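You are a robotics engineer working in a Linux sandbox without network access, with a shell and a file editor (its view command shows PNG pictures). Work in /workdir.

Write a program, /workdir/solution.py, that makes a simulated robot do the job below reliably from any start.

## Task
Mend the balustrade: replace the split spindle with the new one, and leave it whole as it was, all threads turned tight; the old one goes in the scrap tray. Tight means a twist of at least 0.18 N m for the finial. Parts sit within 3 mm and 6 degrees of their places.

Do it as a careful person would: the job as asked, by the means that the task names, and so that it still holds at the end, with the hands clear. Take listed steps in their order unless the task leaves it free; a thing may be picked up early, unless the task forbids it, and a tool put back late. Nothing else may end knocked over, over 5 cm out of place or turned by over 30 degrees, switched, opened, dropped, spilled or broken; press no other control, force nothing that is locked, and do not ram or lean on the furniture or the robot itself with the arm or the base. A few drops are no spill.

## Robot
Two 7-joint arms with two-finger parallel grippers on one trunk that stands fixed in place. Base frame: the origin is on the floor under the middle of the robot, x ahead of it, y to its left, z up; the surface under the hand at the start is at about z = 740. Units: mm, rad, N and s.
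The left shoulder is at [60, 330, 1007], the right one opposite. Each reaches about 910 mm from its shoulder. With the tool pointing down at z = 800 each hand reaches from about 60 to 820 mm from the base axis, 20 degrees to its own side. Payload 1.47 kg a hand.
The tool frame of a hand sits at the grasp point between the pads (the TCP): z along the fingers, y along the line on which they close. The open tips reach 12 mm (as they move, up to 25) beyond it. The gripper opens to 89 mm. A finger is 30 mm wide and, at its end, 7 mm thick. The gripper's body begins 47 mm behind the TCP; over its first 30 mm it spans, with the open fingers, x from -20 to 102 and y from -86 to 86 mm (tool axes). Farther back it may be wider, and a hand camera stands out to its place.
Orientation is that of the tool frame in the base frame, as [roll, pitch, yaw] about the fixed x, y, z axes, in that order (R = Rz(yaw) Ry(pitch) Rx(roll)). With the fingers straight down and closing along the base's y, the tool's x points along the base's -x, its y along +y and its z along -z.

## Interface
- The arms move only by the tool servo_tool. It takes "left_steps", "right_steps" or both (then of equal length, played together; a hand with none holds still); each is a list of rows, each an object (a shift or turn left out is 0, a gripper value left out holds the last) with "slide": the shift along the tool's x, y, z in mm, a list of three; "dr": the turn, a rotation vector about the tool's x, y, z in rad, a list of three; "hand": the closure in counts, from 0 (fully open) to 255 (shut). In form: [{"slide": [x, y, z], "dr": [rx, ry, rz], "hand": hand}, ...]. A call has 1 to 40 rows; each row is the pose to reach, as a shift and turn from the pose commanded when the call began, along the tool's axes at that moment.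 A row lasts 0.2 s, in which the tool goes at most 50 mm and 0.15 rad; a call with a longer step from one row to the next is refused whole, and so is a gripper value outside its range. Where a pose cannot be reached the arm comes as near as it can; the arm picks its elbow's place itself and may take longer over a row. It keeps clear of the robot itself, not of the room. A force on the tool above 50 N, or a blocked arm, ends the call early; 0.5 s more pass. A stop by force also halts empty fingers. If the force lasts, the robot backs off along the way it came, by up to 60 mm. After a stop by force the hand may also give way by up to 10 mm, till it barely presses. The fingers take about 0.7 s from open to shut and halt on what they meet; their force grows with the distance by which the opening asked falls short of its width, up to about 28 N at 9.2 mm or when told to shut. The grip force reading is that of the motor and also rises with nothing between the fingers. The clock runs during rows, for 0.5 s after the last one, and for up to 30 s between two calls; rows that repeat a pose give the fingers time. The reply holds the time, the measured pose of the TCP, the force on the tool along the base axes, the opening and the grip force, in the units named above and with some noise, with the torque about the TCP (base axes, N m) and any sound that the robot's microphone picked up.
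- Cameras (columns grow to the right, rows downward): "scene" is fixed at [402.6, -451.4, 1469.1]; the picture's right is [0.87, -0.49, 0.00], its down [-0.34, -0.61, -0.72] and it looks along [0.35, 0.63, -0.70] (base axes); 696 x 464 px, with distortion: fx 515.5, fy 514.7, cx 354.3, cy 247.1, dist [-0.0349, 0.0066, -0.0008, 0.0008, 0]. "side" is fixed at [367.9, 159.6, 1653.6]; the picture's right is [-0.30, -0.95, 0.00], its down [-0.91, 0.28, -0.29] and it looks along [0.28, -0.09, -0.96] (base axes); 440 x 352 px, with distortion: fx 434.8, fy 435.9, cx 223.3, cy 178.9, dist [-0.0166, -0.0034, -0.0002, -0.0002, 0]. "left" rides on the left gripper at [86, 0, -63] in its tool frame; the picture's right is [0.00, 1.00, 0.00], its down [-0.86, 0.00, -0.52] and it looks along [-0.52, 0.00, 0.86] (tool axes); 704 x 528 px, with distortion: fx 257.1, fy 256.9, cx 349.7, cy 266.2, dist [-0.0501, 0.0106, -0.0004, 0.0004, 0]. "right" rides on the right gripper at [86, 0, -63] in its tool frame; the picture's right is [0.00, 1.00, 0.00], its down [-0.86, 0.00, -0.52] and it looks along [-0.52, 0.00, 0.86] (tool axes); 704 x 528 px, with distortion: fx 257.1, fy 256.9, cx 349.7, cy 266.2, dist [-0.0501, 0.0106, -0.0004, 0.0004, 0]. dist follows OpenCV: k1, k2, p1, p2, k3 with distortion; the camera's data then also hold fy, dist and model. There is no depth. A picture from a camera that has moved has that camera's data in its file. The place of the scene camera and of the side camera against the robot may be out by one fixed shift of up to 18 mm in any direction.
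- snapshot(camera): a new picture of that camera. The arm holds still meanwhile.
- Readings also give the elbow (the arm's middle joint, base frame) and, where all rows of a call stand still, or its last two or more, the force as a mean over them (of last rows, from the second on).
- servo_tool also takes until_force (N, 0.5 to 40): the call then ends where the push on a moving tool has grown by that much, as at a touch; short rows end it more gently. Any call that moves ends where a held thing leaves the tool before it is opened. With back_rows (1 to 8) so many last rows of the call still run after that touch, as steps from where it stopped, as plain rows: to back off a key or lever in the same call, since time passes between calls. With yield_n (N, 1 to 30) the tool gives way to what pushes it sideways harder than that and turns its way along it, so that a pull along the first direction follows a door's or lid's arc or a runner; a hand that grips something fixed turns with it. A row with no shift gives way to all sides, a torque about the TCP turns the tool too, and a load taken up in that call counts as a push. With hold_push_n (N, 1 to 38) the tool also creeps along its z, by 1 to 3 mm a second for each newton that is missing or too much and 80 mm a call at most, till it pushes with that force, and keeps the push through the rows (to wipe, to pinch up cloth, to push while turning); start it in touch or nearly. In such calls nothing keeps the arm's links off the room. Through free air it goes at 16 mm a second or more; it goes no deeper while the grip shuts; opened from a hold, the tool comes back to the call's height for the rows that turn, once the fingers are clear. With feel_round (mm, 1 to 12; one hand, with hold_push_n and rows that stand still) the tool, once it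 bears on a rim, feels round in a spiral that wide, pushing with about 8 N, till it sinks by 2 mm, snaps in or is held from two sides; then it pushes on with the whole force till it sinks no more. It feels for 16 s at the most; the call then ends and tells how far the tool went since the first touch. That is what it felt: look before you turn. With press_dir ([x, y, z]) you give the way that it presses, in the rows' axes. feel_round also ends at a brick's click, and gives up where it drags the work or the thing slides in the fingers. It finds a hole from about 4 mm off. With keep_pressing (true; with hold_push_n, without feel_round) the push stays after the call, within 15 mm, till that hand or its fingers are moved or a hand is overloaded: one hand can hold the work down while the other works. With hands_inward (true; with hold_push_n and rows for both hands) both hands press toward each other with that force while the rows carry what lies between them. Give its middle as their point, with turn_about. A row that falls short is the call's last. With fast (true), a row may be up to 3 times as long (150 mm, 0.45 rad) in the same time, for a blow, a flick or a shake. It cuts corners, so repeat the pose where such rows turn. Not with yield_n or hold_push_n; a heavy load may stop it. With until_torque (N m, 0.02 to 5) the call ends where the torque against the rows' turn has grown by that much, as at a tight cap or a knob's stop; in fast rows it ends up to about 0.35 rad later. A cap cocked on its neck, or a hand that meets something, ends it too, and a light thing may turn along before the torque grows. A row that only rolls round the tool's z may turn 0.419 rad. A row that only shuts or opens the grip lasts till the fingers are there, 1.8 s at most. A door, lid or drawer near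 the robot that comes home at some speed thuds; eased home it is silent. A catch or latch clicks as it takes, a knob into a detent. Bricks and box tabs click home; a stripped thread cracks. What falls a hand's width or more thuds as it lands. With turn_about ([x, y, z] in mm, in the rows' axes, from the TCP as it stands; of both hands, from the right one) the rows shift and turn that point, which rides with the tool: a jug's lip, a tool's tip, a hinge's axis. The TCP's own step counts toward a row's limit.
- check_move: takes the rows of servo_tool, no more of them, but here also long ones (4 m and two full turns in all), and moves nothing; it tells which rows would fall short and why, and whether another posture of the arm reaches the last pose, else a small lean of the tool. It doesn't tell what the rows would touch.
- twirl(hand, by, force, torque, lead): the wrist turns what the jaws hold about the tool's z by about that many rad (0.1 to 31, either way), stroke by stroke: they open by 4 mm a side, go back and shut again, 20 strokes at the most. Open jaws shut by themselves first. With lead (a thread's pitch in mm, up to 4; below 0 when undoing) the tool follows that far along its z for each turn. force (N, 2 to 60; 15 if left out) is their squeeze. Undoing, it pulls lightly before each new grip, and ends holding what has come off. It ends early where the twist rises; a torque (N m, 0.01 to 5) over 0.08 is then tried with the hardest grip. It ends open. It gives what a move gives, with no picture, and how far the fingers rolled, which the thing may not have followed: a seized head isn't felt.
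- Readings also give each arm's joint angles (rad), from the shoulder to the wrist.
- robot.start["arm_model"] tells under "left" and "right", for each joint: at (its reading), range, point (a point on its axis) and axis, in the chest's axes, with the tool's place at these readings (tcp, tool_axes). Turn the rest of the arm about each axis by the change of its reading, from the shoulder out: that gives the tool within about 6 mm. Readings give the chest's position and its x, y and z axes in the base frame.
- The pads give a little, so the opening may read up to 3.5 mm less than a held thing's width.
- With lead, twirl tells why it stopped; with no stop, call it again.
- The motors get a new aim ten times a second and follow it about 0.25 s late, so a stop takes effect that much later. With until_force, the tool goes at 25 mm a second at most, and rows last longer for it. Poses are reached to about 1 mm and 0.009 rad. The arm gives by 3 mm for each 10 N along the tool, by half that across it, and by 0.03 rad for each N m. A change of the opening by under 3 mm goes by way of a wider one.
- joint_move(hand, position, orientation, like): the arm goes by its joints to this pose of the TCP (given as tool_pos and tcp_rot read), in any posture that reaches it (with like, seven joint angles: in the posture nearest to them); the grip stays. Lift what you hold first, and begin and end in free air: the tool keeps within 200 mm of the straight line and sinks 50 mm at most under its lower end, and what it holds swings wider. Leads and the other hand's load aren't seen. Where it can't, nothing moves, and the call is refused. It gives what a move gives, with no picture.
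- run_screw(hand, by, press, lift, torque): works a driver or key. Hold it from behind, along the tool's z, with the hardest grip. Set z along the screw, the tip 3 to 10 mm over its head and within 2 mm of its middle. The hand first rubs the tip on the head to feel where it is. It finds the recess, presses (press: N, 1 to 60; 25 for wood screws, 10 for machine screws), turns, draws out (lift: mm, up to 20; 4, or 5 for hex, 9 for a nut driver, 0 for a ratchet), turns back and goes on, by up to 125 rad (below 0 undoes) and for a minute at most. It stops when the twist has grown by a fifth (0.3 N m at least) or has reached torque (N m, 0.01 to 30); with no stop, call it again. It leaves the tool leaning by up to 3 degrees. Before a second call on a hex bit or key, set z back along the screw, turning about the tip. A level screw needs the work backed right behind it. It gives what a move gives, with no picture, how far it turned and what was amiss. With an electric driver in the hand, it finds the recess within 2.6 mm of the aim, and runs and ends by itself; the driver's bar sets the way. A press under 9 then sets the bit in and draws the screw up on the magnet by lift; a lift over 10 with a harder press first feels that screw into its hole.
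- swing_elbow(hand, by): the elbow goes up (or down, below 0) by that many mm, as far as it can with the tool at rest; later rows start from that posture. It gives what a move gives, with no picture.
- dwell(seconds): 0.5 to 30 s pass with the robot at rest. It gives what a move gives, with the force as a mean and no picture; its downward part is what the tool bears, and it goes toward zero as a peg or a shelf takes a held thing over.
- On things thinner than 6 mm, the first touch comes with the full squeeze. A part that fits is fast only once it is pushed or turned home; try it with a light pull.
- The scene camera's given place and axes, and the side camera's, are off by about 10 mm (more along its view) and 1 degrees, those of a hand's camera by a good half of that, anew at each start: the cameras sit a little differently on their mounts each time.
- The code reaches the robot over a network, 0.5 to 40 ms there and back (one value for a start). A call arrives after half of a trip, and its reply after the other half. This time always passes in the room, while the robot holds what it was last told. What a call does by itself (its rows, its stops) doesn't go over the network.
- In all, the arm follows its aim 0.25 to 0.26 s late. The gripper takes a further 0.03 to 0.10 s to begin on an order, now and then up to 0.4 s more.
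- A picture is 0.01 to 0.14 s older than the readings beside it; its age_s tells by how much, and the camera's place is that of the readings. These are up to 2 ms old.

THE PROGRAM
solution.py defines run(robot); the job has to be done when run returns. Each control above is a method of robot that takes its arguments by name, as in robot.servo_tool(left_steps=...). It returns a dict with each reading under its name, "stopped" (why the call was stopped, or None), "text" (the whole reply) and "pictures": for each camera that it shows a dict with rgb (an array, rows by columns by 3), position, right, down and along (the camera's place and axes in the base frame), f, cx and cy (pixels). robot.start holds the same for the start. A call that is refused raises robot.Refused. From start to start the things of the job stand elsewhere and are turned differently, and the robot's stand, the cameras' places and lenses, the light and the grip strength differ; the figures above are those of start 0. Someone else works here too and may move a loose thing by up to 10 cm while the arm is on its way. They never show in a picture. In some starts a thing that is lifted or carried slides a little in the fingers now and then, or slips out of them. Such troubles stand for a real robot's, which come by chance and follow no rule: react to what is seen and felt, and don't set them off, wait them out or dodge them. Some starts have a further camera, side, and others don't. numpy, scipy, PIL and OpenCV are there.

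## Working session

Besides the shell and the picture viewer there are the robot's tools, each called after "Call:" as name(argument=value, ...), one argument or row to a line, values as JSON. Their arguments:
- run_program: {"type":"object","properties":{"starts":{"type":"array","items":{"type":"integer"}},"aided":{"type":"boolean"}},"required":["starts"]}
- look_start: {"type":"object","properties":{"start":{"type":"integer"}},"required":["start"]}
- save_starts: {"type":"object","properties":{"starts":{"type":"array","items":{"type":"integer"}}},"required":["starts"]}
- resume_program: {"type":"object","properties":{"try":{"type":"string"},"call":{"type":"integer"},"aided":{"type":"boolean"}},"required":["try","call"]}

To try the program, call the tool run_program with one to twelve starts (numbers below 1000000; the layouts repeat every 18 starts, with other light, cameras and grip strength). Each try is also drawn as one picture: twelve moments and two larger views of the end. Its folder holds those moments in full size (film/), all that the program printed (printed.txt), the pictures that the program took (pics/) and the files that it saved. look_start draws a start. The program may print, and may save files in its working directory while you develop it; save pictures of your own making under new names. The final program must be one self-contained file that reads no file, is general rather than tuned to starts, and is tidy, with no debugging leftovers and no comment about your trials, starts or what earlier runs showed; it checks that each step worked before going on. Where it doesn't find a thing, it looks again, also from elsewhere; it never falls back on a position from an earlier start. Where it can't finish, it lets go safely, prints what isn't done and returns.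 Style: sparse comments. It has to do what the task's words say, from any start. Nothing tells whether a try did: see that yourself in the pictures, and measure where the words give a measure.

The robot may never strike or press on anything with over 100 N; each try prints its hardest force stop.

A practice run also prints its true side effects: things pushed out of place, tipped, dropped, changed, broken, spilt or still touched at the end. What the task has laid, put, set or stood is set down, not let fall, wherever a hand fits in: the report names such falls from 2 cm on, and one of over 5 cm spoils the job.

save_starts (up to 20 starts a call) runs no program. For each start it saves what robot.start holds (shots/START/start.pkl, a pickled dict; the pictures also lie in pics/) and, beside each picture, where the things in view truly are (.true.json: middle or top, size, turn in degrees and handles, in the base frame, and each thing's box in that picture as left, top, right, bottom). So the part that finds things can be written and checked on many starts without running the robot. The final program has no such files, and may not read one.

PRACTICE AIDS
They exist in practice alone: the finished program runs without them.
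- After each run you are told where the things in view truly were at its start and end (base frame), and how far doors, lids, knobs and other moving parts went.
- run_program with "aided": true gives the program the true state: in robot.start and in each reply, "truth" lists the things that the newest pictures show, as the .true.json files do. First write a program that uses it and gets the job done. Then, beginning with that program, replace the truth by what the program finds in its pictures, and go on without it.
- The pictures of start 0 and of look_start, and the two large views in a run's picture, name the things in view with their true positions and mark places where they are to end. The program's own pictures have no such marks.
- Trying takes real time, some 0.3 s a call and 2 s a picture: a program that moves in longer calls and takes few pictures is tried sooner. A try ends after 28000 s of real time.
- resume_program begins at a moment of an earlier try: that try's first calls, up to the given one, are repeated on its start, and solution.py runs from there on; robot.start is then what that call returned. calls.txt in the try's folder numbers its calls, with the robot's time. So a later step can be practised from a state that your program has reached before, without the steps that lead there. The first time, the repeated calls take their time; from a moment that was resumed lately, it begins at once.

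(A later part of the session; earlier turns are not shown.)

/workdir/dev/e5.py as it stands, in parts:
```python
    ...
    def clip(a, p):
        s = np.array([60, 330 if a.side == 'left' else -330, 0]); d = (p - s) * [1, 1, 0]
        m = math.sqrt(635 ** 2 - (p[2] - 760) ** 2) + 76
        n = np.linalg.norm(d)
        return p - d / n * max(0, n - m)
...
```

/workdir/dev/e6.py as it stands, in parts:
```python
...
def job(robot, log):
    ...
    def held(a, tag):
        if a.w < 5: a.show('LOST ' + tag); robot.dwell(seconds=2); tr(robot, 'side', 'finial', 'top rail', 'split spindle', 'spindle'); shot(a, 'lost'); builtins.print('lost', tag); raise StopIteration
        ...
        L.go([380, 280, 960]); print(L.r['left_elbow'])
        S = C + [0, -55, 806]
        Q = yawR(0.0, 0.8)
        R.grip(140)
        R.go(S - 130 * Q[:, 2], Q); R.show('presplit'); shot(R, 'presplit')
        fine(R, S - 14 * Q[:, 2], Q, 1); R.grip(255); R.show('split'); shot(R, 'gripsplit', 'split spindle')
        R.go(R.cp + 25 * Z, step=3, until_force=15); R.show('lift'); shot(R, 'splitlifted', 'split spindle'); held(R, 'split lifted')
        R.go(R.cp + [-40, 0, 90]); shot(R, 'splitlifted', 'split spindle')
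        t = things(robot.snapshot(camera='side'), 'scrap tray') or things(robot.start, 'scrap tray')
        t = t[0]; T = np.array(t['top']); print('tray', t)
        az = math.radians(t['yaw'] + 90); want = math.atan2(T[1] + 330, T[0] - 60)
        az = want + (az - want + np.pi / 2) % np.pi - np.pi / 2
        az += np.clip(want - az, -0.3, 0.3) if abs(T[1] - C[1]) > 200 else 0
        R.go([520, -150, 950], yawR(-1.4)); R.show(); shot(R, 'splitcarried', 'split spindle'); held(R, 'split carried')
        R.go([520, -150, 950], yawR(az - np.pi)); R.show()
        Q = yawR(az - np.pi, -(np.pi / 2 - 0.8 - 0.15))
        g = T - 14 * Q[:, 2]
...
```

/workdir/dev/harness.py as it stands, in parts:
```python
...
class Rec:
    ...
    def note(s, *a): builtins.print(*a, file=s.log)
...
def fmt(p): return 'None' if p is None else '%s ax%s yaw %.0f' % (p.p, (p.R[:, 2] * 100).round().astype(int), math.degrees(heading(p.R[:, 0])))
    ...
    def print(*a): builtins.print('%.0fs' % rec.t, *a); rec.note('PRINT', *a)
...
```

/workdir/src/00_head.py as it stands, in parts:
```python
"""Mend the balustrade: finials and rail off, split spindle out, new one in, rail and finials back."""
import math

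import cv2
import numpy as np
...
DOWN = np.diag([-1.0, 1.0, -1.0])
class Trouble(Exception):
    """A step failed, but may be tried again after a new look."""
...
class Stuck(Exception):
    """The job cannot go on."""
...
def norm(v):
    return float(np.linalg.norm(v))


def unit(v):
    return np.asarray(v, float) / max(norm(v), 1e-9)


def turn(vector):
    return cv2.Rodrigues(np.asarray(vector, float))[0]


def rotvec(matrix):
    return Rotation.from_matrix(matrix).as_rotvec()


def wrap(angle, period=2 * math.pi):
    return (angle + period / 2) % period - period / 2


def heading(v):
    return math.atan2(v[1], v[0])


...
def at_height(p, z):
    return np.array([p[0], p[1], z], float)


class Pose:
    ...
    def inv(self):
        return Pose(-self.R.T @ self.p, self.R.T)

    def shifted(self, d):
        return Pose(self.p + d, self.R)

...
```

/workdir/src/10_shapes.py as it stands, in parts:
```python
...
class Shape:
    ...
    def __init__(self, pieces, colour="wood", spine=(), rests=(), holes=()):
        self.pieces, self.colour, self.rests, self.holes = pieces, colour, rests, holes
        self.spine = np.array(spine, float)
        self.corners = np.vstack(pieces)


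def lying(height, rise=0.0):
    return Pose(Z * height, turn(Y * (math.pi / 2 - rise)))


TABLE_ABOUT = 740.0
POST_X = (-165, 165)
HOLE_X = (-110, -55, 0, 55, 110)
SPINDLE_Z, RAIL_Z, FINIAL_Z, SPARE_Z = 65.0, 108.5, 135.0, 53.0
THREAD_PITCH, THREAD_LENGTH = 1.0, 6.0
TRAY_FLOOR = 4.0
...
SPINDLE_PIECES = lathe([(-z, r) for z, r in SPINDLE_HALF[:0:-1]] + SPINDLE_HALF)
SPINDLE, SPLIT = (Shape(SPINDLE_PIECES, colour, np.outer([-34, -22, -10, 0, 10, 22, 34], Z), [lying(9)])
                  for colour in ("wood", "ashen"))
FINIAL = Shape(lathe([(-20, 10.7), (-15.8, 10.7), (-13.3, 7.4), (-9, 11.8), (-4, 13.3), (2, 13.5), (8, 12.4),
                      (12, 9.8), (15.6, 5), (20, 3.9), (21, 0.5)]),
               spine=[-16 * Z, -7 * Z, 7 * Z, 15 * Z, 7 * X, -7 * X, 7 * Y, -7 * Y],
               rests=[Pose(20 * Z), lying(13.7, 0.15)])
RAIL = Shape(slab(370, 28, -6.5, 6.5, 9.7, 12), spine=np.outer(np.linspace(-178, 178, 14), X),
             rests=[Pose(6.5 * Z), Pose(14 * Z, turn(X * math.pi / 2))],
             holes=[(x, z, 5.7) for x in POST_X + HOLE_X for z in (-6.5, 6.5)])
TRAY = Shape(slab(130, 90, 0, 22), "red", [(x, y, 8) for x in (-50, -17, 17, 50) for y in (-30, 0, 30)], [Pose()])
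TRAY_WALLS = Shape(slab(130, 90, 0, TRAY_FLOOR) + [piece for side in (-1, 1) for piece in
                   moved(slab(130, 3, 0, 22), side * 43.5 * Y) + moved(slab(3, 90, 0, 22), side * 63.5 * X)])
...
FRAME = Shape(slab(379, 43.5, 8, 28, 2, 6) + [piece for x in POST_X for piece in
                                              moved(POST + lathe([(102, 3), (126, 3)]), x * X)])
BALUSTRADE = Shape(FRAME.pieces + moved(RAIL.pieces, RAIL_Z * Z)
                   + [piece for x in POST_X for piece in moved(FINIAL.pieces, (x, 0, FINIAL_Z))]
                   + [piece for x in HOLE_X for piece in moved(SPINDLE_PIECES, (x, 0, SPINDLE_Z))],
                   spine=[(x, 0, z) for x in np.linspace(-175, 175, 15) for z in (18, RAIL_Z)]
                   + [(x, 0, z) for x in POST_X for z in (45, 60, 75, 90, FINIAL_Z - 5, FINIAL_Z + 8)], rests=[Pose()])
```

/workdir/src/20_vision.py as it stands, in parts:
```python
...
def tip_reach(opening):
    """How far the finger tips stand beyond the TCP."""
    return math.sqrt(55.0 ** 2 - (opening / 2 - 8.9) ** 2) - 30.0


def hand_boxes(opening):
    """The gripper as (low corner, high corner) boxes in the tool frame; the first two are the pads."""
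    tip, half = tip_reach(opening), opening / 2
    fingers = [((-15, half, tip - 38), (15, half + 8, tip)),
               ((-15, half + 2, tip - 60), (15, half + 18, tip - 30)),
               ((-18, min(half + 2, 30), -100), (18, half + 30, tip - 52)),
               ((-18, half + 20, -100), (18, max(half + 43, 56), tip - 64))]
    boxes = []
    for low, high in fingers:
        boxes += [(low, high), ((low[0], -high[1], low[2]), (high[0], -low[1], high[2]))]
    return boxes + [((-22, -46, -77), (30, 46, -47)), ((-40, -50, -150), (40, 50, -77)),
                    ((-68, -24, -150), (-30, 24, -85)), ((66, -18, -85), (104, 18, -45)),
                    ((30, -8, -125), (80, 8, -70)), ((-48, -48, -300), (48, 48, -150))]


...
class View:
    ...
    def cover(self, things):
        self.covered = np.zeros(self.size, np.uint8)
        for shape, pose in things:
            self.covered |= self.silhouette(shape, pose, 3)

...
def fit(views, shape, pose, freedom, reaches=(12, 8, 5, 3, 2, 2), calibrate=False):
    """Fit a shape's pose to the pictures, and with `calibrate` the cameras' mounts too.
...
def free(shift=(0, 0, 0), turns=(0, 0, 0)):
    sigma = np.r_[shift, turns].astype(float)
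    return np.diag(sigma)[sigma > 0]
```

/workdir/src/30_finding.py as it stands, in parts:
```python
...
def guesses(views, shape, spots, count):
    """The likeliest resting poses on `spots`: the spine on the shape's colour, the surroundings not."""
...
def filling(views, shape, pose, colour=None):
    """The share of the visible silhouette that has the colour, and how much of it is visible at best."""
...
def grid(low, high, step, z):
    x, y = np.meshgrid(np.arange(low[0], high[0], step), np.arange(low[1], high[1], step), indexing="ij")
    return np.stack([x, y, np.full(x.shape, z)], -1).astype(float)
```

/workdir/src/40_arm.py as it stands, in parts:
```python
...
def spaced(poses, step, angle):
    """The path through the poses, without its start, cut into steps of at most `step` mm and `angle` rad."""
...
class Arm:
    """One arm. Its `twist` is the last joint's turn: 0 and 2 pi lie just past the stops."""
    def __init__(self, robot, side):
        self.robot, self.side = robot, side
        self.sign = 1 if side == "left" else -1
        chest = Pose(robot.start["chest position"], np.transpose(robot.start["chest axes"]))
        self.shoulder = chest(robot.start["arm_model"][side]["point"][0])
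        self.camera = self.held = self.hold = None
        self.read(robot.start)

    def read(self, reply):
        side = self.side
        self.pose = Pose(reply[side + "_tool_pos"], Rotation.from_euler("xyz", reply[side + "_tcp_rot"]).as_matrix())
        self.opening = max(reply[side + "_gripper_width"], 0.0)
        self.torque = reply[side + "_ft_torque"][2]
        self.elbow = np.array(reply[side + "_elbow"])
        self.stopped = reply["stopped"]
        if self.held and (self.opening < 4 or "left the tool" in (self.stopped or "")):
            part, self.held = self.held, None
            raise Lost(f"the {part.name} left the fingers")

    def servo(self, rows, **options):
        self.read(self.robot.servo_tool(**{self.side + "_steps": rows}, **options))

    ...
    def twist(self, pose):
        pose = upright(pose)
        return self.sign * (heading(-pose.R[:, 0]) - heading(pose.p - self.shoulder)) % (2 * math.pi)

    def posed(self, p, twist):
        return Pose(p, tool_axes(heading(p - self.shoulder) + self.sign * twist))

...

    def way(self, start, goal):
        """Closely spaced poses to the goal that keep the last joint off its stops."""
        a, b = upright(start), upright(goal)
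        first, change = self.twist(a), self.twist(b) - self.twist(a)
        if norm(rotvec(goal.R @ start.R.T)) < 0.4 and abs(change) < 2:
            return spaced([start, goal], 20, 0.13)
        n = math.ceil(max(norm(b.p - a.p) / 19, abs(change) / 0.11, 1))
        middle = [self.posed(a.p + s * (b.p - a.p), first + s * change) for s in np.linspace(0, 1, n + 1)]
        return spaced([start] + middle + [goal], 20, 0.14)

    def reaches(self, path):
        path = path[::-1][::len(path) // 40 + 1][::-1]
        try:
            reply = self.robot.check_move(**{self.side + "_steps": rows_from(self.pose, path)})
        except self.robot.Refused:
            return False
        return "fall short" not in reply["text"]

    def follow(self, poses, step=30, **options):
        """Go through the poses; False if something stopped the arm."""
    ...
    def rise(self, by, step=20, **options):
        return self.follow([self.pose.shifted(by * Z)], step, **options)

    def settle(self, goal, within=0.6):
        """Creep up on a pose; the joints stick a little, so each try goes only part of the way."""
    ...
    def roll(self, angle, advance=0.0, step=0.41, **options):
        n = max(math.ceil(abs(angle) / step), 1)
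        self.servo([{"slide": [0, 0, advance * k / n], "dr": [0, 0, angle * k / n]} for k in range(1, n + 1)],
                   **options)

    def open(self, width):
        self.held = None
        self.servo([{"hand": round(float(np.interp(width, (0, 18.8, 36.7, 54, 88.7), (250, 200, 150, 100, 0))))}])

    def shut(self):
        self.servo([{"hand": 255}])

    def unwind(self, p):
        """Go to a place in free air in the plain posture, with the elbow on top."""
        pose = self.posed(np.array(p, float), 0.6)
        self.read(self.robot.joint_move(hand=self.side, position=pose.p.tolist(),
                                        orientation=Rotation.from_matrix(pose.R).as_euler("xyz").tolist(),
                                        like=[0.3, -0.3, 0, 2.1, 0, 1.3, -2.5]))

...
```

```bash
cd /workdir && python3 - <<'E'
p='/workdir/src/40_arm.py'
s=open(p).read()
a=s.index('    def way('); b=s.index('    def reaches')
s=s[:a]+'''    def way(self, start, goal):
        """Closely spaced poses to the goal. The hand travels at a middling twist, or the elbow swings out."""
        a, b = upright(start), upright(goal)
        first, last = self.twist(a), self.twist(b)
        if norm((goal.p - start.p)[:2]) < 120 and norm(rotvec(goal.R @ start.R.T)) < 0.4 and abs(last - first) < 2:
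            return spaced([start, goal], 20, 0.14)
        leave, arrive = np.clip([first, last], math.pi - 1.3, math.pi + 1.3)
        corners = [np.r_[a.p, first], np.r_[a.p, leave], np.r_[b.p, arrive], np.r_[b.p, last]]
        stages = [stage for u, v in zip(corners, corners[1:]) for stage in
                  np.linspace(u, v, math.ceil(max(norm((v - u)[:3]) / 19, abs(v - u)[3] / 0.135)) + 1)]
        return spaced([start] + [self.posed(stage[:3], stage[3]) for stage in stages] + [goal], 20, 0.14)

'''+s[b:]
a=s.index('    def unwind(')
s=s[:a]+'''    def unwind(self):
        """Go through free air to the resting place, in the posture with the elbow on top."""
        self.read(self.robot.joint_move(hand=self.side, position=self.rest.p.tolist(),
                                        orientation=Rotation.from_matrix(self.rest.R).as_euler("xyz").tolist(),
                                        like=[0.2, -0.3, 0, 2.1, 0, 1.3, 0]))


'''
s=s.replace('''        self.camera = self.held''','''        self.rest = self.posed(at_height(self.shoulder + (340, -70 * self.sign, 0), TABLE_ABOUT + 300), math.pi)
        self.camera = self.held''')
s=s.replace('''        self.elbow = np.array(reply[side + "_elbow"])
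''','')
s=s.replace('''    def open(self''','''    def roll_to(self, twist):
        self.roll((self.twist(self.pose) - twist) * self.sign)

    def wait(self, seconds):
        self.read(self.robot.dwell(seconds=seconds))

    def open(self''')
open(p,'w').write(s)
p='/workdir/src/20_vision.py'
s=open(p).read()
s=s.replace("((-48, -48, -300), (48, 48, -150))]","((-48, -48, -210), (48, 48, -150)),\n                    ((-85, -85, -330), (85, 85, -210))]")
open(p,'w').write(s)
p='/workdir/src/10_shapes.py'
s=open(p).read()
s=s.replace('''        self.corners = np.vstack(pieces)
''','''        self.corners = np.vstack(pieces)
        self.width = float(np.ptp(self.corners[:, 1]))
''')
s=s.replace('''np.outer([-34, -22, -10, 0, 10, 22, 34], Z), [lying(9)])
                  for''','''np.outer([-34, -22, -10, 0, 10, 22, 34], Z),
                        [Pose(SPARE_Z * Z), lying(9)]) for''')
open(p,'w').write(s)
p='/workdir/src/00_head.py'
s=open(p).read()
s=s.replace("import math\n","import math\nfrom collections import namedtuple\n",1)
open(p,'w').write(s)
E
cat > src/50_planning.py <<'E'
# ---------------------------------------------------------------- room to move

CELL, MAP_LOW, MAP_HIGH = 2.0, np.array((60, -640)), np.array((1060, 640))
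Grasp = namedtuple("Grasp", "arm hold pick place opening")


def disc(radius):
    return cv2.getStructuringElement(cv2.MORPH_ELLIPSE, (2 * round(radius / CELL) + 1,) * 2)


class Relief:
    """How high things stand above the table, cell by cell."""

    def __init__(self, table, things, clutter=0.0):
        heights = np.zeros(((MAP_HIGH - MAP_LOW) / CELL).astype(int), np.float32)
        pieces = [pose(piece) for shape, pose in things for piece in (TRAY_WALLS if shape is TRAY else shape).pieces]
        for points in sorted(pieces, key=lambda points: points[:, 2].max()):
            outline = cv2.convexHull(np.round(16 * (points[:, 1::-1] - MAP_LOW[::-1]) / CELL).astype(np.int32))
            cv2.fillConvexPoly(heights, outline, points[:, 2].max() - table, shift=4)
        self.table, self.widened = table, {0: np.maximum(heights, clutter)}

    @staticmethod
    def at(image, points):
        cells = np.clip(np.round((points[..., :2] - MAP_LOW) / CELL).astype(int), 0, np.array(image.shape) - 1)
        return image[cells[..., 0], cells[..., 1]]

    def heights(self, margin=0):
        if margin not in self.widened:
            self.widened[margin] = cv2.dilate(self.widened[0], disc(margin))
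        return self.widened[margin]

    def lift(self, points, margin):
        """How far the points must rise to clear all that is within `margin` to their sides."""
        return float((self.table + self.at(self.heights(margin), points) - points[:, 2]).max())

    def gap(self, points):
        gap = 0
        for margin in (2, 6, 12, 30):
            if self.lift(points, margin) > 0:
                break
            gap = margin
        return gap

    def room(self):
        return CELL * cv2.distanceTransform((self.heights() < 1).astype(np.uint8), cv2.DIST_L2, 5)


def clutter_heights(views, table, known):
    """Whatever else hides the table: small patches count as low, large ones as rising steeply."""
    cells = grid(MAP_LOW, MAP_HIGH, CELL, table)
    bare = shown = 0.0
    for view in views:
        view.cover(known)
        value, seen = view.read(view.maps["table"], cells)
        bare, shown = bare + value * seen, shown + seen
    taken = (bare < 0.35 * shown) | ((shown == 0) & (Relief(table, known).heights(30) == 0))
    taken = cv2.morphologyEx(taken.astype(np.uint8), cv2.MORPH_CLOSE, disc(6))
    taken = cv2.morphologyEx(taken, cv2.MORPH_OPEN, disc(4))
    large = cv2.morphologyEx(taken, cv2.MORPH_OPEN, disc(36))
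    return 30 * taken + 2 * CELL * np.minimum(cv2.distanceTransform(large, cv2.DIST_L2, 5), 60)


def hand_points(opening):
    points = []
    for low, high in hand_boxes(opening):
        step = 6 if high[2] > -60 else 14
        axes = [np.linspace(a, b, math.ceil((b - a) / step) + 1) for a, b in zip(low, high)]
        block = np.stack(np.meshgrid(*axes), -1).reshape(-1, 3)
        points.append(block[(np.isclose(block, low) | np.isclose(block, high)).any(1)])
    return np.vstack(points)


def route(arm, start, goal, relief, points):
    """The arm's way, raised until the tool's `points` clear everything; it ends above the goal."""
    path = [start] + arm.way(start, goal)
    needed = np.array([pose.p[2] + max(relief.lift(pose(points), 18) + 22, 0) for pose in path])
    along = np.cumsum([0] + [norm((b.p - a.p)[:2]) + 60 * norm(b.R - a.R) for a, b in zip(path, path[1:])])
    heights = (needed - np.maximum(np.abs(along[:, None] - along) - 12, 0)).max(1)
    return [Pose(at_height(pose.p, z), pose.R) for pose, z in zip(path, heights)]


def holds(shape):
    """Ways to have a part between the pads, as (cost, its pose in the tool frame)."""
    tip = tip_reach(shape.width)
    if shape is RAIL:
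        return [(0.0, Pose((tip - 4) * Z, DOWN @ turn(Z * angle))) for angle in (0, math.pi)]
    if shape is FINIAL:
        ways = [(0, 0, 0, 14), (0, 1.42, 0, 11)] + [(0, tilt, -7, 8) for tilt in (0.45, 0.55, 0.65)]
    else:
        ways = ([(0, 0, 0, 3), (0, math.pi / 2, 0, 6.5)] + [(0, tilt, 0, 11) for tilt in (0.65, 0.8, 0.95)]
                + [(2, tilt, -9, 4) for tilt in (0.68, 0.79, 0.9)])
    return [(cost, Pose((side * aside, 0, tip - depth), turn(Y * side * tilt) @ DOWN))
            for cost, tilt, aside, depth in ways for side in ((1, -1) if tilt else (1,))]


def symmetries(shape):
    spins = [turn(Z * angle) for angle in np.arange(1 if shape is RAIL else 24) * math.pi / 12]
    return spins if shape in (RAIL, FINIAL) else spins + [DOWN @ spin for spin in spins]


def stances(arm, shape, hold, poses, relief, most_lean):
    """Tool poses that have the held part at one of the poses, as (cost, tool pose, gap to other things)."""
    points, found = hand_points(shape.width + 10), []
    for pose in poses:
        for spin in symmetries(shape):
            tool = Pose(pose.p, pose.R @ spin) @ hold.inv
            lean = math.acos(np.clip(-tool.R[2, 2], -1, 1))
            if lean > most_lean or abs(tool.R[2, 1]) > 0.1:
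                continue
            wound, stretch = abs(arm.twist(tool) - math.pi), arm.stretch(tool)
            gap = relief.gap(tool(points)) if wound < 2.8 and stretch < 0.98 else 0
            if gap:
                inward = -tool.R[:, 2] @ unit((tool.p - arm.shoulder) * (1, 1, 0))
                found.append((lean ** 2 + 2 * max(inward, 0) + 0.04 * wound ** 2 + 3 / min(gap, 12)
                              + stretch + 10 * max(stretch - 0.92, 0), tool, gap))
    return sorted(found, key=lambda stance: stance[0])


def choose_grasp(leans, shape, pose, goals, relief):
    """The easiest way for one of the arms to take a part to one of the goals, or None."""
    options = []
    for arm, most_lean in leans.items():
        for cost, hold in holds(shape):
            picks = stances(arm, shape, hold, [pose], relief, most_lean)[:4]
            places = stances(arm, shape, hold, goals, relief, most_lean)[:4] if picks else []
            options += [(cost + a + b, Grasp(arm, hold, pick, place, shape.width + 8 + 1.1 * gap))
                        for a, pick, gap in picks for b, place, _ in places]
    for _, grasp in sorted(options, key=lambda option: option[0])[:25]:
        arm, points = grasp.arm, np.vstack([hand_points(grasp.opening), grasp.hold(shape.corners)])
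        if arm.reaches(route(arm, arm.pose, grasp.pick, relief, points) + [grasp.pick],
                       route(arm, grasp.pick, grasp.place, relief, points) + [grasp.place]):
            return grasp
    return None


E
python3 - <<'E'
p='/workdir/src/40_arm.py'
s=open(p).read()
s=s.replace('''    def reaches(self, path):
        path = path[::-1][::len(path) // 40 + 1][::-1]
''','''    def reaches(self, *legs):
        path = [pose for leg in legs for pose in leg[::-(len(leg) * len(legs) // 40 + 1)][::-1]]
''')
open(p,'w').write(s)
E
cat > src/60_bench.py <<'E'
# ---------------------------------------------------------------- knowing where things are

class Part:
    """A loose thing. `pose` is where it was last seen; `seats` are its kind's places in the balustrade."""

    def __init__(self, name, shape, seats=(), pose=None):
        self.name, self.shape, self.seats, self.pose = name, shape, seats, pose
        self.known = pose is not None
        self.tight = False

    @property
    def upright(self):
        return abs(self.pose.R[2, 2]) > 0.9

    @property
    def seat(self):
        """The seat that it is in, or just above."""
        for seat in self.seats if self.known and self.upright else ():
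            offset = self.pose.p - seat.p
            if norm(offset[:2]) < 6 and -5 < offset[2] < 26:
                return seat
        return None

    @property
    def proud(self):
        """How far it is short of home in its seat."""
        return self.pose(self.shape.spine)[:, 2].max() - self.seat(self.shape.spine)[:, 2].max()


class Bench:
    """The two arms and what they have seen."""

    def __init__(self, robot):
        self.arms = [Arm(robot, "right"), Arm(robot, "left")]
        self.busy = self.frame = None
        self.table, self.clutter, self.parts = TABLE_ABOUT, 0.0, []

    def things(self, *but):
        return [(FRAME, self.frame)] + [(p.shape, p.pose) for p in self.parts if p.known and p not in but]

    def relief(self, *but):
        return Relief(self.table, self.things(*but), self.clutter)

    def nearest_arm(self, p):
        return min(self.arms, key=lambda arm: norm(p - arm.shoulder))

    def travel(self, arm, goal):
        """Bring the hand above the goal, with the other arm out of the way."""
        if self.busy is not arm:
            self.withdraw()
        self.busy, points = arm, hand_points(arm.opening)
        if arm.held:
            points = np.vstack([points, arm.hold(arm.held.shape.corners)])
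        path = route(arm, arm.pose, goal, self.relief(), points)
        if not arm.follow(path) or norm(arm.pose.p - path[-1].p) > 15:
            raise Trouble(f"the {arm.side} arm was held up on its way")

    def withdraw(self):
        if self.busy:
            self.travel(self.busy, self.busy.rest)
            self.busy.unwind()
            self.busy = None

    def lookouts(self, arm):
        """Tool poses that show the balustrade and the table round it from all sides."""
        return [arm.posed(self.frame((along * arm.sign, before, 230)), twist) for along, before, twist in
                ((110, 120, 1.9), (110, 60, 0.7), (140, 30, 3.3), (120, 70, 4.9))]

    def survey(self):
        """Find the balustrade, and from it the true places of the hand cameras."""
        for arm in self.arms:
            arm.open(0)
            arm.unwind()
        for ahead in (50, 130, -30):
            views = []
            for arm in self.arms:
                arm.camera = None
                arm.follow([arm.rest.shifted(ahead * X)])
                arm.roll_to(4.9)
                views.append(arm.look())
                arm.unwind()
            self.frame = find_balustrade(views)
            if self.frame is not None and self.close_in(views):
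                return views
        raise Stuck("the balustrade was not found")

    def close_in(self, views):
        for arm in sorted(self.arms, key=lambda arm: -norm(self.frame.p - arm.shoulder)):
            for stand in self.lookouts(arm):
                self.frame, _ = fit(views, BALUSTRADE, self.frame, free((15, 15, 1), (0, 0, 0.03)),
                                    (16, 10, 6, 3), True)
                if arm.stretch(stand) < 0.98:
                    self.travel(arm, stand)
                    views.append(arm.look())
        self.frame, share = fit(views, BALUSTRADE, self.frame, free((9, 9, 1), (0, 0, 0.02)), (16, 8, 4, 2), True)
        if share < 0.55 or min(filling(views, FINIAL, seat)[0] for seat in self.seats(POST_X, FINIAL_Z)) < 0.6:
            self.withdraw()
            return False
        self.table = self.feel_rail(self.busy) - RAIL_Z - 6.5
        self.frame, _ = fit(views, BALUSTRADE, Pose(at_height(self.frame.p, self.table), self.frame.R),
                            free((5, 5, 0), (0, 0, 0.01)), (8, 4, 2, 2), True)
        return True

    def feel_rail(self, arm):
        """The height of the rail's top, by a light touch with the shut fingers."""
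        self.travel(arm, arm.posed(self.frame((82 * arm.sign, 0, RAIL_Z + 55)), math.pi))
        if arm.rise(self.frame.p[2] + RAIL_Z + 15 - arm.pose.p[2], 1.5, until_force=3):
            raise Stuck("the rail was not felt where it was seen")
        top = arm.pose.p[2] - tip_reach(arm.opening)
        arm.rise(70)
        return top

    def seats(self, along, height):
        return [self.frame @ Pose((x, 0, height)) for x in along]

    def take_stock(self, views):
        holes, posts, top = self.seats(HOLE_X, SPINDLE_Z), self.seats(POST_X, FINIAL_Z), self.seats([0], RAIL_Z)
        self.rail = Part("rail", RAIL, top, top[0])
        self.finials = [Part("finial", FINIAL, posts, post) for post in posts]
        self.parts = [self.rail] + self.finials
        for view in views:
            view.cover(self.things()[1:])
        bad = min(holes, key=lambda hole: filling(views, SPINDLE, hole)[0])
        if filling(views, SPINDLE, bad)[0] > 0.6:
            raise Stuck("no spindle looks split")
        self.split, self.tray = Part("split spindle", SPLIT, holes, bad), Part("scrap tray", TRAY)
        spare = Part("new spindle", SPINDLE, holes)
        self.spindles = [Part("spindle", SPINDLE, holes, hole) for hole in holes if hole is not bad] + [spare]
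        self.parts += self.spindles + [self.split, self.tray]
        for part in (spare, self.tray):
            if not self.locate(part, views):
                self.find(part)
        self.clutter = clutter_heights(views, self.table, self.things())
        # Only the side where the spare was laid out is known to have room for a leaning arm.
        self.leans = {arm: 1.0 if arm is self.nearest_arm(spare.pose.p) else 0.2 for arm in self.arms}

    def locate(self, part, views):
        """Update the part's pose from the pictures: at its last place, in a free seat or on the table."""
        for view in views:
            view.cover(self.things(part, self.tray))
        taken = [other.seat for other in self.parts if other is not part]
        found = best_match(views, part.shape, [part.pose] if part.pose else [], part.seats)
        if found is None:
            spots = grid((140, -520), (960, 520), 4 if part.shape.width < 28 else 7, self.table).reshape(-1, 3)
            height = Relief.at(self.relief(part).heights(), spots)
            spots[:, 2] += np.where(height <= TRAY_FLOOR + 1, height, 0)
            likely = guesses(views, part.shape, spots[height < 60], 10)
            found = best_match(views, part.shape, [s for s in part.seats if s not in taken] + likely, part.seats)
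        if found is not None:
            part.pose, part.known = found, True
        return found is not None

    def look(self, arm, *but):
        """A picture; things that it shows to have left their places are sought in it."""
        view = arm.look()
        for part in self.parts:
            if part.known and part not in but and part is not self.split and not arm.held:
                view.cover(self.things(part, self.tray))
                fill, visible = filling([view], part.shape, part.pose)
                if visible > 0.5 and fill < 0.6:
                    self.locate(part, [view])
        return view

    def sees(self, arm, part):
        return self.locate(part, [self.look(arm, part)])

    def find(self, part):
        """Look for a part from where the hand is, then from higher up, then from all round."""
        arm = self.busy or self.arms[0]
        if self.sees(arm, part):
            return
        above = at_height(upright(arm.pose).p, self.table + 210)
        stands = [(arm, arm.posed(above, twist)) for twist in (math.pi, 1.2, 5.0)]
        for other in sorted(self.arms, key=lambda other: other is not arm):
            stands += [(other, stand) for stand in self.lookouts(other) + [other.rest]]
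        for arm, stand in stands:
            if arm.stretch(stand) < 0.98:
                self.travel(arm, stand)
                if self.sees(arm, part):
                    return
        raise Stuck(f"the {part.name} was not found")


E
python3 - <<'E'
p='/workdir/src/30_finding.py'
s=open(p).read()
s+='''def best_match(views, shape, poses, seats=()):
    """Fit the shape from each of the poses; the fit that the pictures bear out best, or None."""
    best, best_score = None, 0.0
    for pose in poses:
        if any(norm(pose.p - seat.p) < 15 for seat in seats):
            freedom = free((0.5, 0.5, 5), (0.02, 0.02, 0.003))
        else:
            standing = shape not in (RAIL, TRAY) and abs(pose.R[2, 2]) > 0.9
            freedom = free((8, 8, 0), (0, 0, 0 if standing else 0.3))
        pose, share = fit(views, shape, pose, freedom)
        fill, visible = filling(views, shape, pose)
        if share > 0.55 and fill > 0.6 and visible > 0.25 and share + fill > best_score:
            best, best_score = pose, share + fill
    return best


def find_balustrade(views):
    """Its frame, with x along the rail to the left, before the cameras are calibrated."""
    spots = grid((300, -450), (850, 450), 6, TABLE_ABOUT).reshape(-1, 3)

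    def rough(view, pose):
        return fit([view], BALUSTRADE, pose, free((15, 15, 10), (0, 0, 0.05)), (14, 9, 5, 3, 2))

    fits = [rough(view, guess) for view in views for guess in guesses([view], BALUSTRADE, spots, 6)]
    pose, share = max(fits, key=lambda found: found[1], default=(None, 0.0))
    if share < 0.55:
        return None
    pose = Pose(at_height(pose.p, TABLE_ABOUT), turn(Z * (heading(pose.R[:, 0]) % math.pi)))
    # The spindles repeat, so a fit may be a whole number of them out.
    return max((pose @ Pose(x * X) for x in HOLE_X), key=lambda pose: sum(rough(view, pose)[1] for view in views))


'''
open(p,'w').write(s)
E
cat > src/70_job.py <<'E'
# ---------------------------------------------------------------- the job

STROKE = 4.0
TIGHT = 0.26


class Job(Bench):
    def free_spot(self, part, rest, near, arms):
        """A pose on bare table close to `near`, with room round it and well within the arms' reach."""
        spots = grid((280, -260), (600, 260), 10, self.table).reshape(-1, 3)
        room = Relief.at(self.relief(part).room(), spots[:, None] + rest(part.shape.spine)).min(1)
        cost = np.linalg.norm((spots - near)[:, :2], axis=1) + 0.15 * np.maximum(90 - room, 0) ** 2
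        for arm in arms:
            cost += 3 * np.maximum(np.linalg.norm((spots - arm.shoulder)[:, :2], axis=1) - 580, 0)
        return rest.shifted(spots[cost.argmin()])

    def fetch(self, part, goals):
        """Pick a part up so that it can go to one of `goals()`. Returns the grasp, or None if there is none."""
        for _ in range(6):
            planned = part.pose
            grasp = choose_grasp(self.leans, part.shape, planned, goals(), self.relief(part))
            if grasp is None:
                return None
            arm = grasp.arm
            arm.open(grasp.opening)
            self.travel(arm, grasp.pick)
            if part.seat and part.proud < 2:
                break
            if not self.sees(arm, part):
                self.find(part)
            elif np.abs(part.pose(part.shape.spine) - planned(part.shape.spine)).max() < 8:
                break
        else:
            raise Trouble(f"the {part.name} does not stay put")
        pick = part.pose @ planned.inv @ grasp.pick
        arm.settle(Pose(at_height(pick.p, arm.pose.p[2]), pick.R), 1.5)
        arm.follow([pick.shifted(3 * Z)], 5, until_force=5)
        if arm.pose.p[2] > pick.p[2] + 6:
            raise Trouble(f"the fingers met something above the {part.name}")
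        arm.settle(pick, 0.8)
        self.grip(arm, part, grasp.hold)
        if not arm.rise(26 if part is self.rail else 14, 3, until_force=12):
            arm.follow([pick], 3, until_force=5)
            arm.open(part.shape.width + 10)
            raise Trouble(f"the {part.name} does not come free")
        return grasp

    @staticmethod
    def grip(arm, part, hold):
        arm.shut()
        part.known = False
        if not -7 < arm.opening - part.shape.width < 4:
            raise Trouble(f"the fingers missed the {part.name}")
        arm.held, arm.hold = part, hold

    def check_hold(self, arm):
        """See how the part lies in the fingers now; it may have slid."""
        view, axes = arm.look(), arm.pose.R.T
        view.cover(self.things(self.tray))
        freedom = np.vstack([free((2, 0.3, 2), (0.01, 0.05, 0.01)) @ np.kron(np.eye(2), axes), free((0, 0, 5))])
        pose, share = fit([view], arm.held.shape, arm.pose @ arm.hold, freedom, (20, 12, 8, 5, 3, 2, 2))
        if share > 0.4:
            arm.hold = arm.pose.inv @ pose
        return view

    def lower(self, arm, goal, gap, force):
        """Line the held part up `gap` above the goal and lower it till it bears; how far it stays short."""
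        place = goal @ arm.hold.inv
        arm.settle(Pose(at_height(place.p, max(arm.pose.p[2], place.p[2] + gap)), place.R), 2.0)
        if arm.follow([place.shifted(gap * Z)], 5, until_force=force):
            arm.settle(place.shifted(gap * Z))
            arm.rise(-gap - 8, 1.5, until_force=force)
        return arm.pose.p[2] - place.p[2]

    def insert(self, arm, goal, gap):
        """Put the held part in or on its seat, feeling for it if need be."""
        for _ in range(3):
            self.travel(arm, goal @ arm.hold.inv)
            self.check_hold(arm)
            short = self.lower(arm, goal, gap, 5)
            if 3 < short < gap:
                short -= arm.pose.p[2]
                arm.servo([{}] * 3, hold_push_n=8, feel_round=4, press_dir=(-arm.pose.R[2]).tolist())
                short += arm.pose.p[2]
            if -5 < short < 3:
                return
            arm.rise(gap, 5)
        raise Trouble(f"the {arm.held.name} does not go home")

    def let_go(self, arm, pose):
        """Open, back off upward and see that the part is where it was put."""
        part = arm.held
        part.pose, part.known = pose, True
        arm.open(arm.opening + 11)
        arm.rise(max(self.relief().lift(arm.pose(hand_points(arm.opening)), 12), 0) + 25, 10)
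        self.find(part)

    def set_down(self, arm, spot):
        self.travel(arm, spot @ arm.hold.inv)
        self.check_hold(arm)
        if self.lower(arm, spot, 8, 3) > 8:
            raise Trouble(f"the {arm.held.name} met something above the table")
        self.let_go(arm, spot)

    def park(self, part):
        """Move a part to bare table, where it is easier to take: a finial upright, the rail square."""
        lead = max(self.arms, key=self.leans.get)
        near = part.pose.p if part is self.rail else self.frame((0, 200, 0)) * (1, 0, 1)
        if part is self.rail:
            rests = [Pose(R=turn(Z * wrap(heading(self.frame.R[:, 0]) - heading(part.pose.R[:, 0]), math.pi))
                          @ turn(Z * heading(part.pose.R[:, 0]))) @ RAIL.rests[0]]
        else:
            rests = [Pose(R=turn(Z * heading(lead.shoulder - near))) @ part.shape.rests[1]]
            if part.shape is FINIAL:
                rests.insert(0, FINIAL.rests[0])
        for rest in rests:
            arms = [self.nearest_arm(self.frame.p)] if part is self.rail else self.arms
            grasp = self.fetch(part, lambda: [self.free_spot(part, rest, near, arms).shifted(Z)])
            if grasp:
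                return self.set_down(grasp.arm, (grasp.place @ grasp.hold).shifted(-Z))
        raise Stuck(f"there is no way to take hold of the {part.name}")

    def scrap(self, part):
        def goals():
            return [self.tray.pose @ Pose(R=turn(Z * yaw)) @ lying(TRAY_FLOOR + 20, rise)
                    for yaw in (0, -0.25, 0.25, -0.5, 0.5) for rise in (0, -0.15, 0.15)]

        grasp = self.fetch(part, goals)
        if grasp is None:
            return self.park(part)
        arm, place = grasp.arm, grasp.place
        for _ in range(4):
            self.travel(arm, place)
            before, view = self.tray.pose, self.check_hold(arm)
            if not self.locate(self.tray, [view]):
                self.find(self.tray)
            options = stances(arm, SPLIT, grasp.hold, goals(), self.relief(), self.leans[arm])
            if not options:
                break
            if norm(self.tray.pose.p - before.p) < 8 and norm((arm.pose.p - place.p)[:2]) < 15:
                goal = self.tray.pose @ before.inv @ place @ grasp.hold
                if self.lower(arm, goal.shifted(-8 * Z), 14, 2.5) > 14:
                    break
                lie = Pose(at_height(goal.p, self.table), turn(Z * heading(goal.R[:, 2]))) @ lying(TRAY_FLOOR + 9)
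                self.let_go(arm, lie)
                return self.find(self.tray)
            place = options[0][1]
        raise Trouble("the split spindle could not be laid in the tray")

    def replace(self, part):
        """Put a spindle, the rail or a finial in a free seat of its kind."""
        taken = [other.seat for other in self.parts if other is not part]
        seat = min((seat for seat in part.seats if seat not in taken), key=lambda seat: norm(seat.p - part.pose.p))
        if part is self.rail and seat.R[:, 0] @ part.pose.R[:, 0] < 0:
            seat = seat @ Pose(R=turn(Z * math.pi))
        if part.shape is FINIAL:
            seat = seat.shifted(THREAD_LENGTH * Z)
        grasp = self.fetch(part, lambda: [seat] if part.upright or part.shape is SPINDLE else [])
        if grasp is None:
            return self.park(part)
        self.insert(grasp.arm, grasp.place @ grasp.hold, {RAIL: 29, FINIAL: 11, SPINDLE: 14}[part.shape])
        if part.shape is not FINIAL:
            return self.let_go(grasp.arm, seat)
        grasp.arm.held, part.pose, part.known = None, seat, True
        grasp.arm.roll(self.stroke_left(grasp.arm, 1), hold_push_n=4, until_torque=TIGHT)
        return self.tighten(part)

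    @staticmethod
    def stroke_left(arm, way):
        return STROKE / 2 + way * arm.sign * (arm.twist(arm.pose) - math.pi)

    def fresh_grip(self, finial, way):
        """Take the finial on its post with a whole stroke ahead; `way` is 1 to screw on, -1 to undo."""
        arm = self.nearest_arm(finial.pose.p)
        start = arm.posed(finial.seat.p + 13 * Z, math.pi + way * arm.sign * STROKE / 2)
        if norm(arm.pose.p - start.p) > 25:
            arm.open(FINIAL.width + 22)
            self.travel(arm, start)
            arm.settle(Pose(at_height(start.p, arm.pose.p[2]), start.R), 2.0)
            if not arm.follow([start], 5, until_force=6):
                raise Trouble("the fingers met something above the finial")
        else:
            arm.open(FINIAL.width + 11)
            arm.roll_to(arm.twist(start))
        arm.settle(start, 0.9)
        arm.shut()
        if abs(arm.opening - FINIAL.width) > 5:
            finial.known = False
            raise Trouble("the fingers missed the finial")
        return arm

    def unscrew(self, finial):
        thread = 2 * math.pi * THREAD_LENGTH / THREAD_PITCH
        for turned in np.arange(STROKE, 1.6 * thread, STROKE):
            arm = self.fresh_grip(finial, -1)
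            arm.roll(-STROKE, -STROKE * THREAD_PITCH / (2 * math.pi))
            hold = Pose((arm.pose.p[2] - finial.seat.p[2] - THREAD_LENGTH) * Z, DOWN)
            if turned > thread and arm.rise(8, 1, until_force=6):
                break
        else:
            raise Trouble("the finial does not come off")
        near = finial.seat(-0.15 * self.frame.inv(finial.seat.p) * X + 110 * Y)
        arm.held, arm.hold, finial.known, finial.tight = finial, hold, False, False
        spot = self.free_spot(finial, FINIAL.rests[0], near, [arm])
        self.set_down(arm, Pose(spot.p, arm.posed(spot.p, math.pi).R @ DOWN))

    def tighten(self, finial):
        """Screw the finial down, the last of the way in small turns, till the wrist feels it tight."""
        arm, turned, felt = self.fresh_grip(finial, 1), 0.0, []
        while not (len(felt) > 1 and min(felt[-2:]) > TIGHT or len(felt) > 11 and np.median(felt[-9:]) > 0.2):
            if turned > 3 * math.pi * THREAD_LENGTH / THREAD_PITCH or len(felt) > 60:
                raise Trouble("the finial does not get tight")
            if self.stroke_left(arm, 1) < 0.2:
                self.fresh_grip(finial, 1)
            left = self.stroke_left(arm, 1)
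            if felt:
                arm.roll(0.06)
            elif turned < STROKE:
                arm.roll(left, step=0.2, hold_push_n=4, until_torque=0.15)
            else:
                arm.roll(left, left * THREAD_PITCH / (2 * math.pi), 0.2, until_torque=0.15)
            turned += max(left - self.stroke_left(arm, 1), 0.05)
            if felt or arm.stopped or arm.torque > 0.1:
                felt.append(arm.torque)
            if len(felt) > 3 and np.mean(felt[-4:]) < 0.04:
                felt = []
        arm.open(FINIAL.width + 16)
        arm.rise(60)
        finial.pose = finial.seat
        self.find(finial)
        if not finial.seat or finial.proud > 2.5:
            raise Trouble("the finial is tight but not down on the rail")
        finial.tight = True

    def scrapped(self):
        inside = np.abs(self.tray.pose.inv(self.split.pose(SPLIT.spine)))
        return self.split.known and bool((inside < (60, 40, 22)).all())

    def next_step(self):
        """What is to be done next and to which part, from where the parts are now."""
        loose = [spindle for spindle in self.spindles if not spindle.seat or spindle.proud > 3]
        if not self.split.seat and not self.scrapped():
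            return self.scrap, self.split
        if self.rail.seat and (loose or self.rail.proud > 3):
            fitted = [finial for finial in self.finials if finial.seat]
            return (self.unscrew, fitted[-1]) if fitted else (self.park, self.rail)
        if self.split.seat:
            return self.scrap, self.split
        if loose or not self.rail.seat:
            return self.replace, (loose + [self.rail])[0]
        for finial in self.finials[::-1]:
            if not (finial.seat and finial.tight):
                return self.tighten if finial.seat else self.replace, finial
        return None

    def recover(self):
        """Empty the hand, get it clear and find whatever has gone astray."""
        arm = self.busy
        if arm and arm.held:
            self.put_back(arm)
        elif arm:
            arm.open(arm.opening + 12)
            self.travel(arm, arm.pose)
            arm.wait(2)
            self.look(arm)
        for part in self.parts:
            if not part.known:
                self.find(part)

    def put_back(self, arm):
        part = arm.held
        options = stances(arm, part.shape, arm.hold, [part.pose.shifted(12 * Z)], self.relief(), 1.2)
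        if not options:
            raise Stuck(f"there is nowhere to put the {part.name}")
        self.insert(arm, (options[0][1] @ arm.hold).shifted(-12 * Z), 29)
        self.let_go(arm, part.pose)

    def inspect(self):
        """Look the work over from both ends; True if nothing is left to do."""
        for arm in sorted(self.arms, key=lambda arm: arm is not self.busy):
            self.travel(arm, self.lookouts(arm)[0])
            self.look(arm)
        self.withdraw()
        return self.next_step() is None

    def mend(self):
        self.take_stock(self.survey())
        upset = False
        for _ in range(40):
            try:
                if upset:
                    self.recover()
                    upset = False
                step = self.next_step()
                if step:
                    step[0](step[1])
                elif self.inspect():
                    return
            except Trouble as trouble:
                print(f"Trying again: {trouble}.")
                upset = True
        raise Stuck("too many steps failed")


def run(robot):
    job = Job(robot)
    try:
        job.mend()
        print("Done.")
    except (Stuck, Trouble, robot.Refused) as reason:
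        print(f"Stopped: {reason}.")
E
cat > dev/instr.py <<'E'

def instrument(rec):
    import functools
    def truth_err(name, pose):
        name = {'rail': 'top rail', 'new spindle': 'spindle'}.get(name, name)
        ts = [t for t in rec.truth or [] if t['name'] == name]
        if not ts or pose is None: return ''
        t = min(ts, key=lambda t: norm(np.array(t.get('centre', t.get('top'))) - pose.p))
        return 'ERR %s true yaw %s tilt %s' % (pose.p - t.get('centre', t.get('top')), t['yaw'], t.get('tilt'))
    def wrap_(cls, name, after=None, before=None):
        f = getattr(cls, name) if cls else globals()[name]
        def inner(*a, **k):
            if before: rec.note(before(*a))
            t = time.process_time(); r = f(*a, **k)
            if after: rec.note(after(r, *a), '(%.1fs)' % (time.process_time() - t))
            return r
        setattr(cls, name, inner) if cls else globals().__setitem__(name, inner)
    rec.fits = []
    real_fit = fit
    def inner(*a, **k):
        r = real_fit(*a, **k); rec.fits.append(round(100 * r[1])); return r
    globals()['fit'] = inner
    def shares():
        s, rec.fits = rec.fits, []; return s[-12:]
    for n in ('unscrew', 'park', 'scrap', 'replace', 'tighten', 'find', 'drag'):
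        if hasattr(Job, n): wrap_(Job, n, before=lambda s, p, *a, n=n: 'STEP %s %s' % (n, p.name))
    wrap_(Job, 'close_in', lambda r, s, v: 'FRAME %s %s %s %s' % (r, fmt(s.frame), shares(), [a.camera.mount.p for a in s.arms]))
    wrap_(Job, 'locate', lambda r, s, p, v, *a: 'LOC %s %s %s %s %s' % (p.name, r, fmt(p.pose), shares(), truth_err(p.name, p.pose)))
    wrap_(Job, 'check_hold', lambda r, s, a, *x: 'HOLD %s %s %s %s' % (a.held.name, fmt(a.hold), shares(), truth_err(a.held.name, a.pose @ a.hold)))
    wrap_(Job, 'lower', lambda r, *a: 'SHORT %.1f' % r)
    wrap_(None, 'choose_grasp', lambda g, *a: 'GRASP ' + ('None' if g is None else '%s hold %s pick %s tw %.1f place %s tw %.1f open %.0f' % (g.arm.side, g.hold.p, fmt(g.pick), g.arm.twist(g.pick), fmt(g.place), g.arm.twist(g.place), g.opening)))
    if 'meddle' in globals(): meddle(rec, wrap_)
E
cat > dev/s1.py <<'E'
def run(robot):
    job = Job(robot)
    job.take_stock(job.survey())
    job.withdraw()
    cv2.imwrite('relief.png', np.clip(job.relief().heights() * 2, 0, 255).astype(np.uint8)[::-1, ::-1])
E
cat > dev/mk.sh <<'E'
#!/bin/sh
# mk.sh [extra files]: practice build with logging
cd /workdir && cat src/*.py "$@" dev/instr.py dev/harness.py > solution.py && python3 -c "import solution" && wc -l src/*.py | tail -1
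E
chmod +x dev/mk.sh; dev/mk.sh dev/s1.py
```

```text
 1270 total
```

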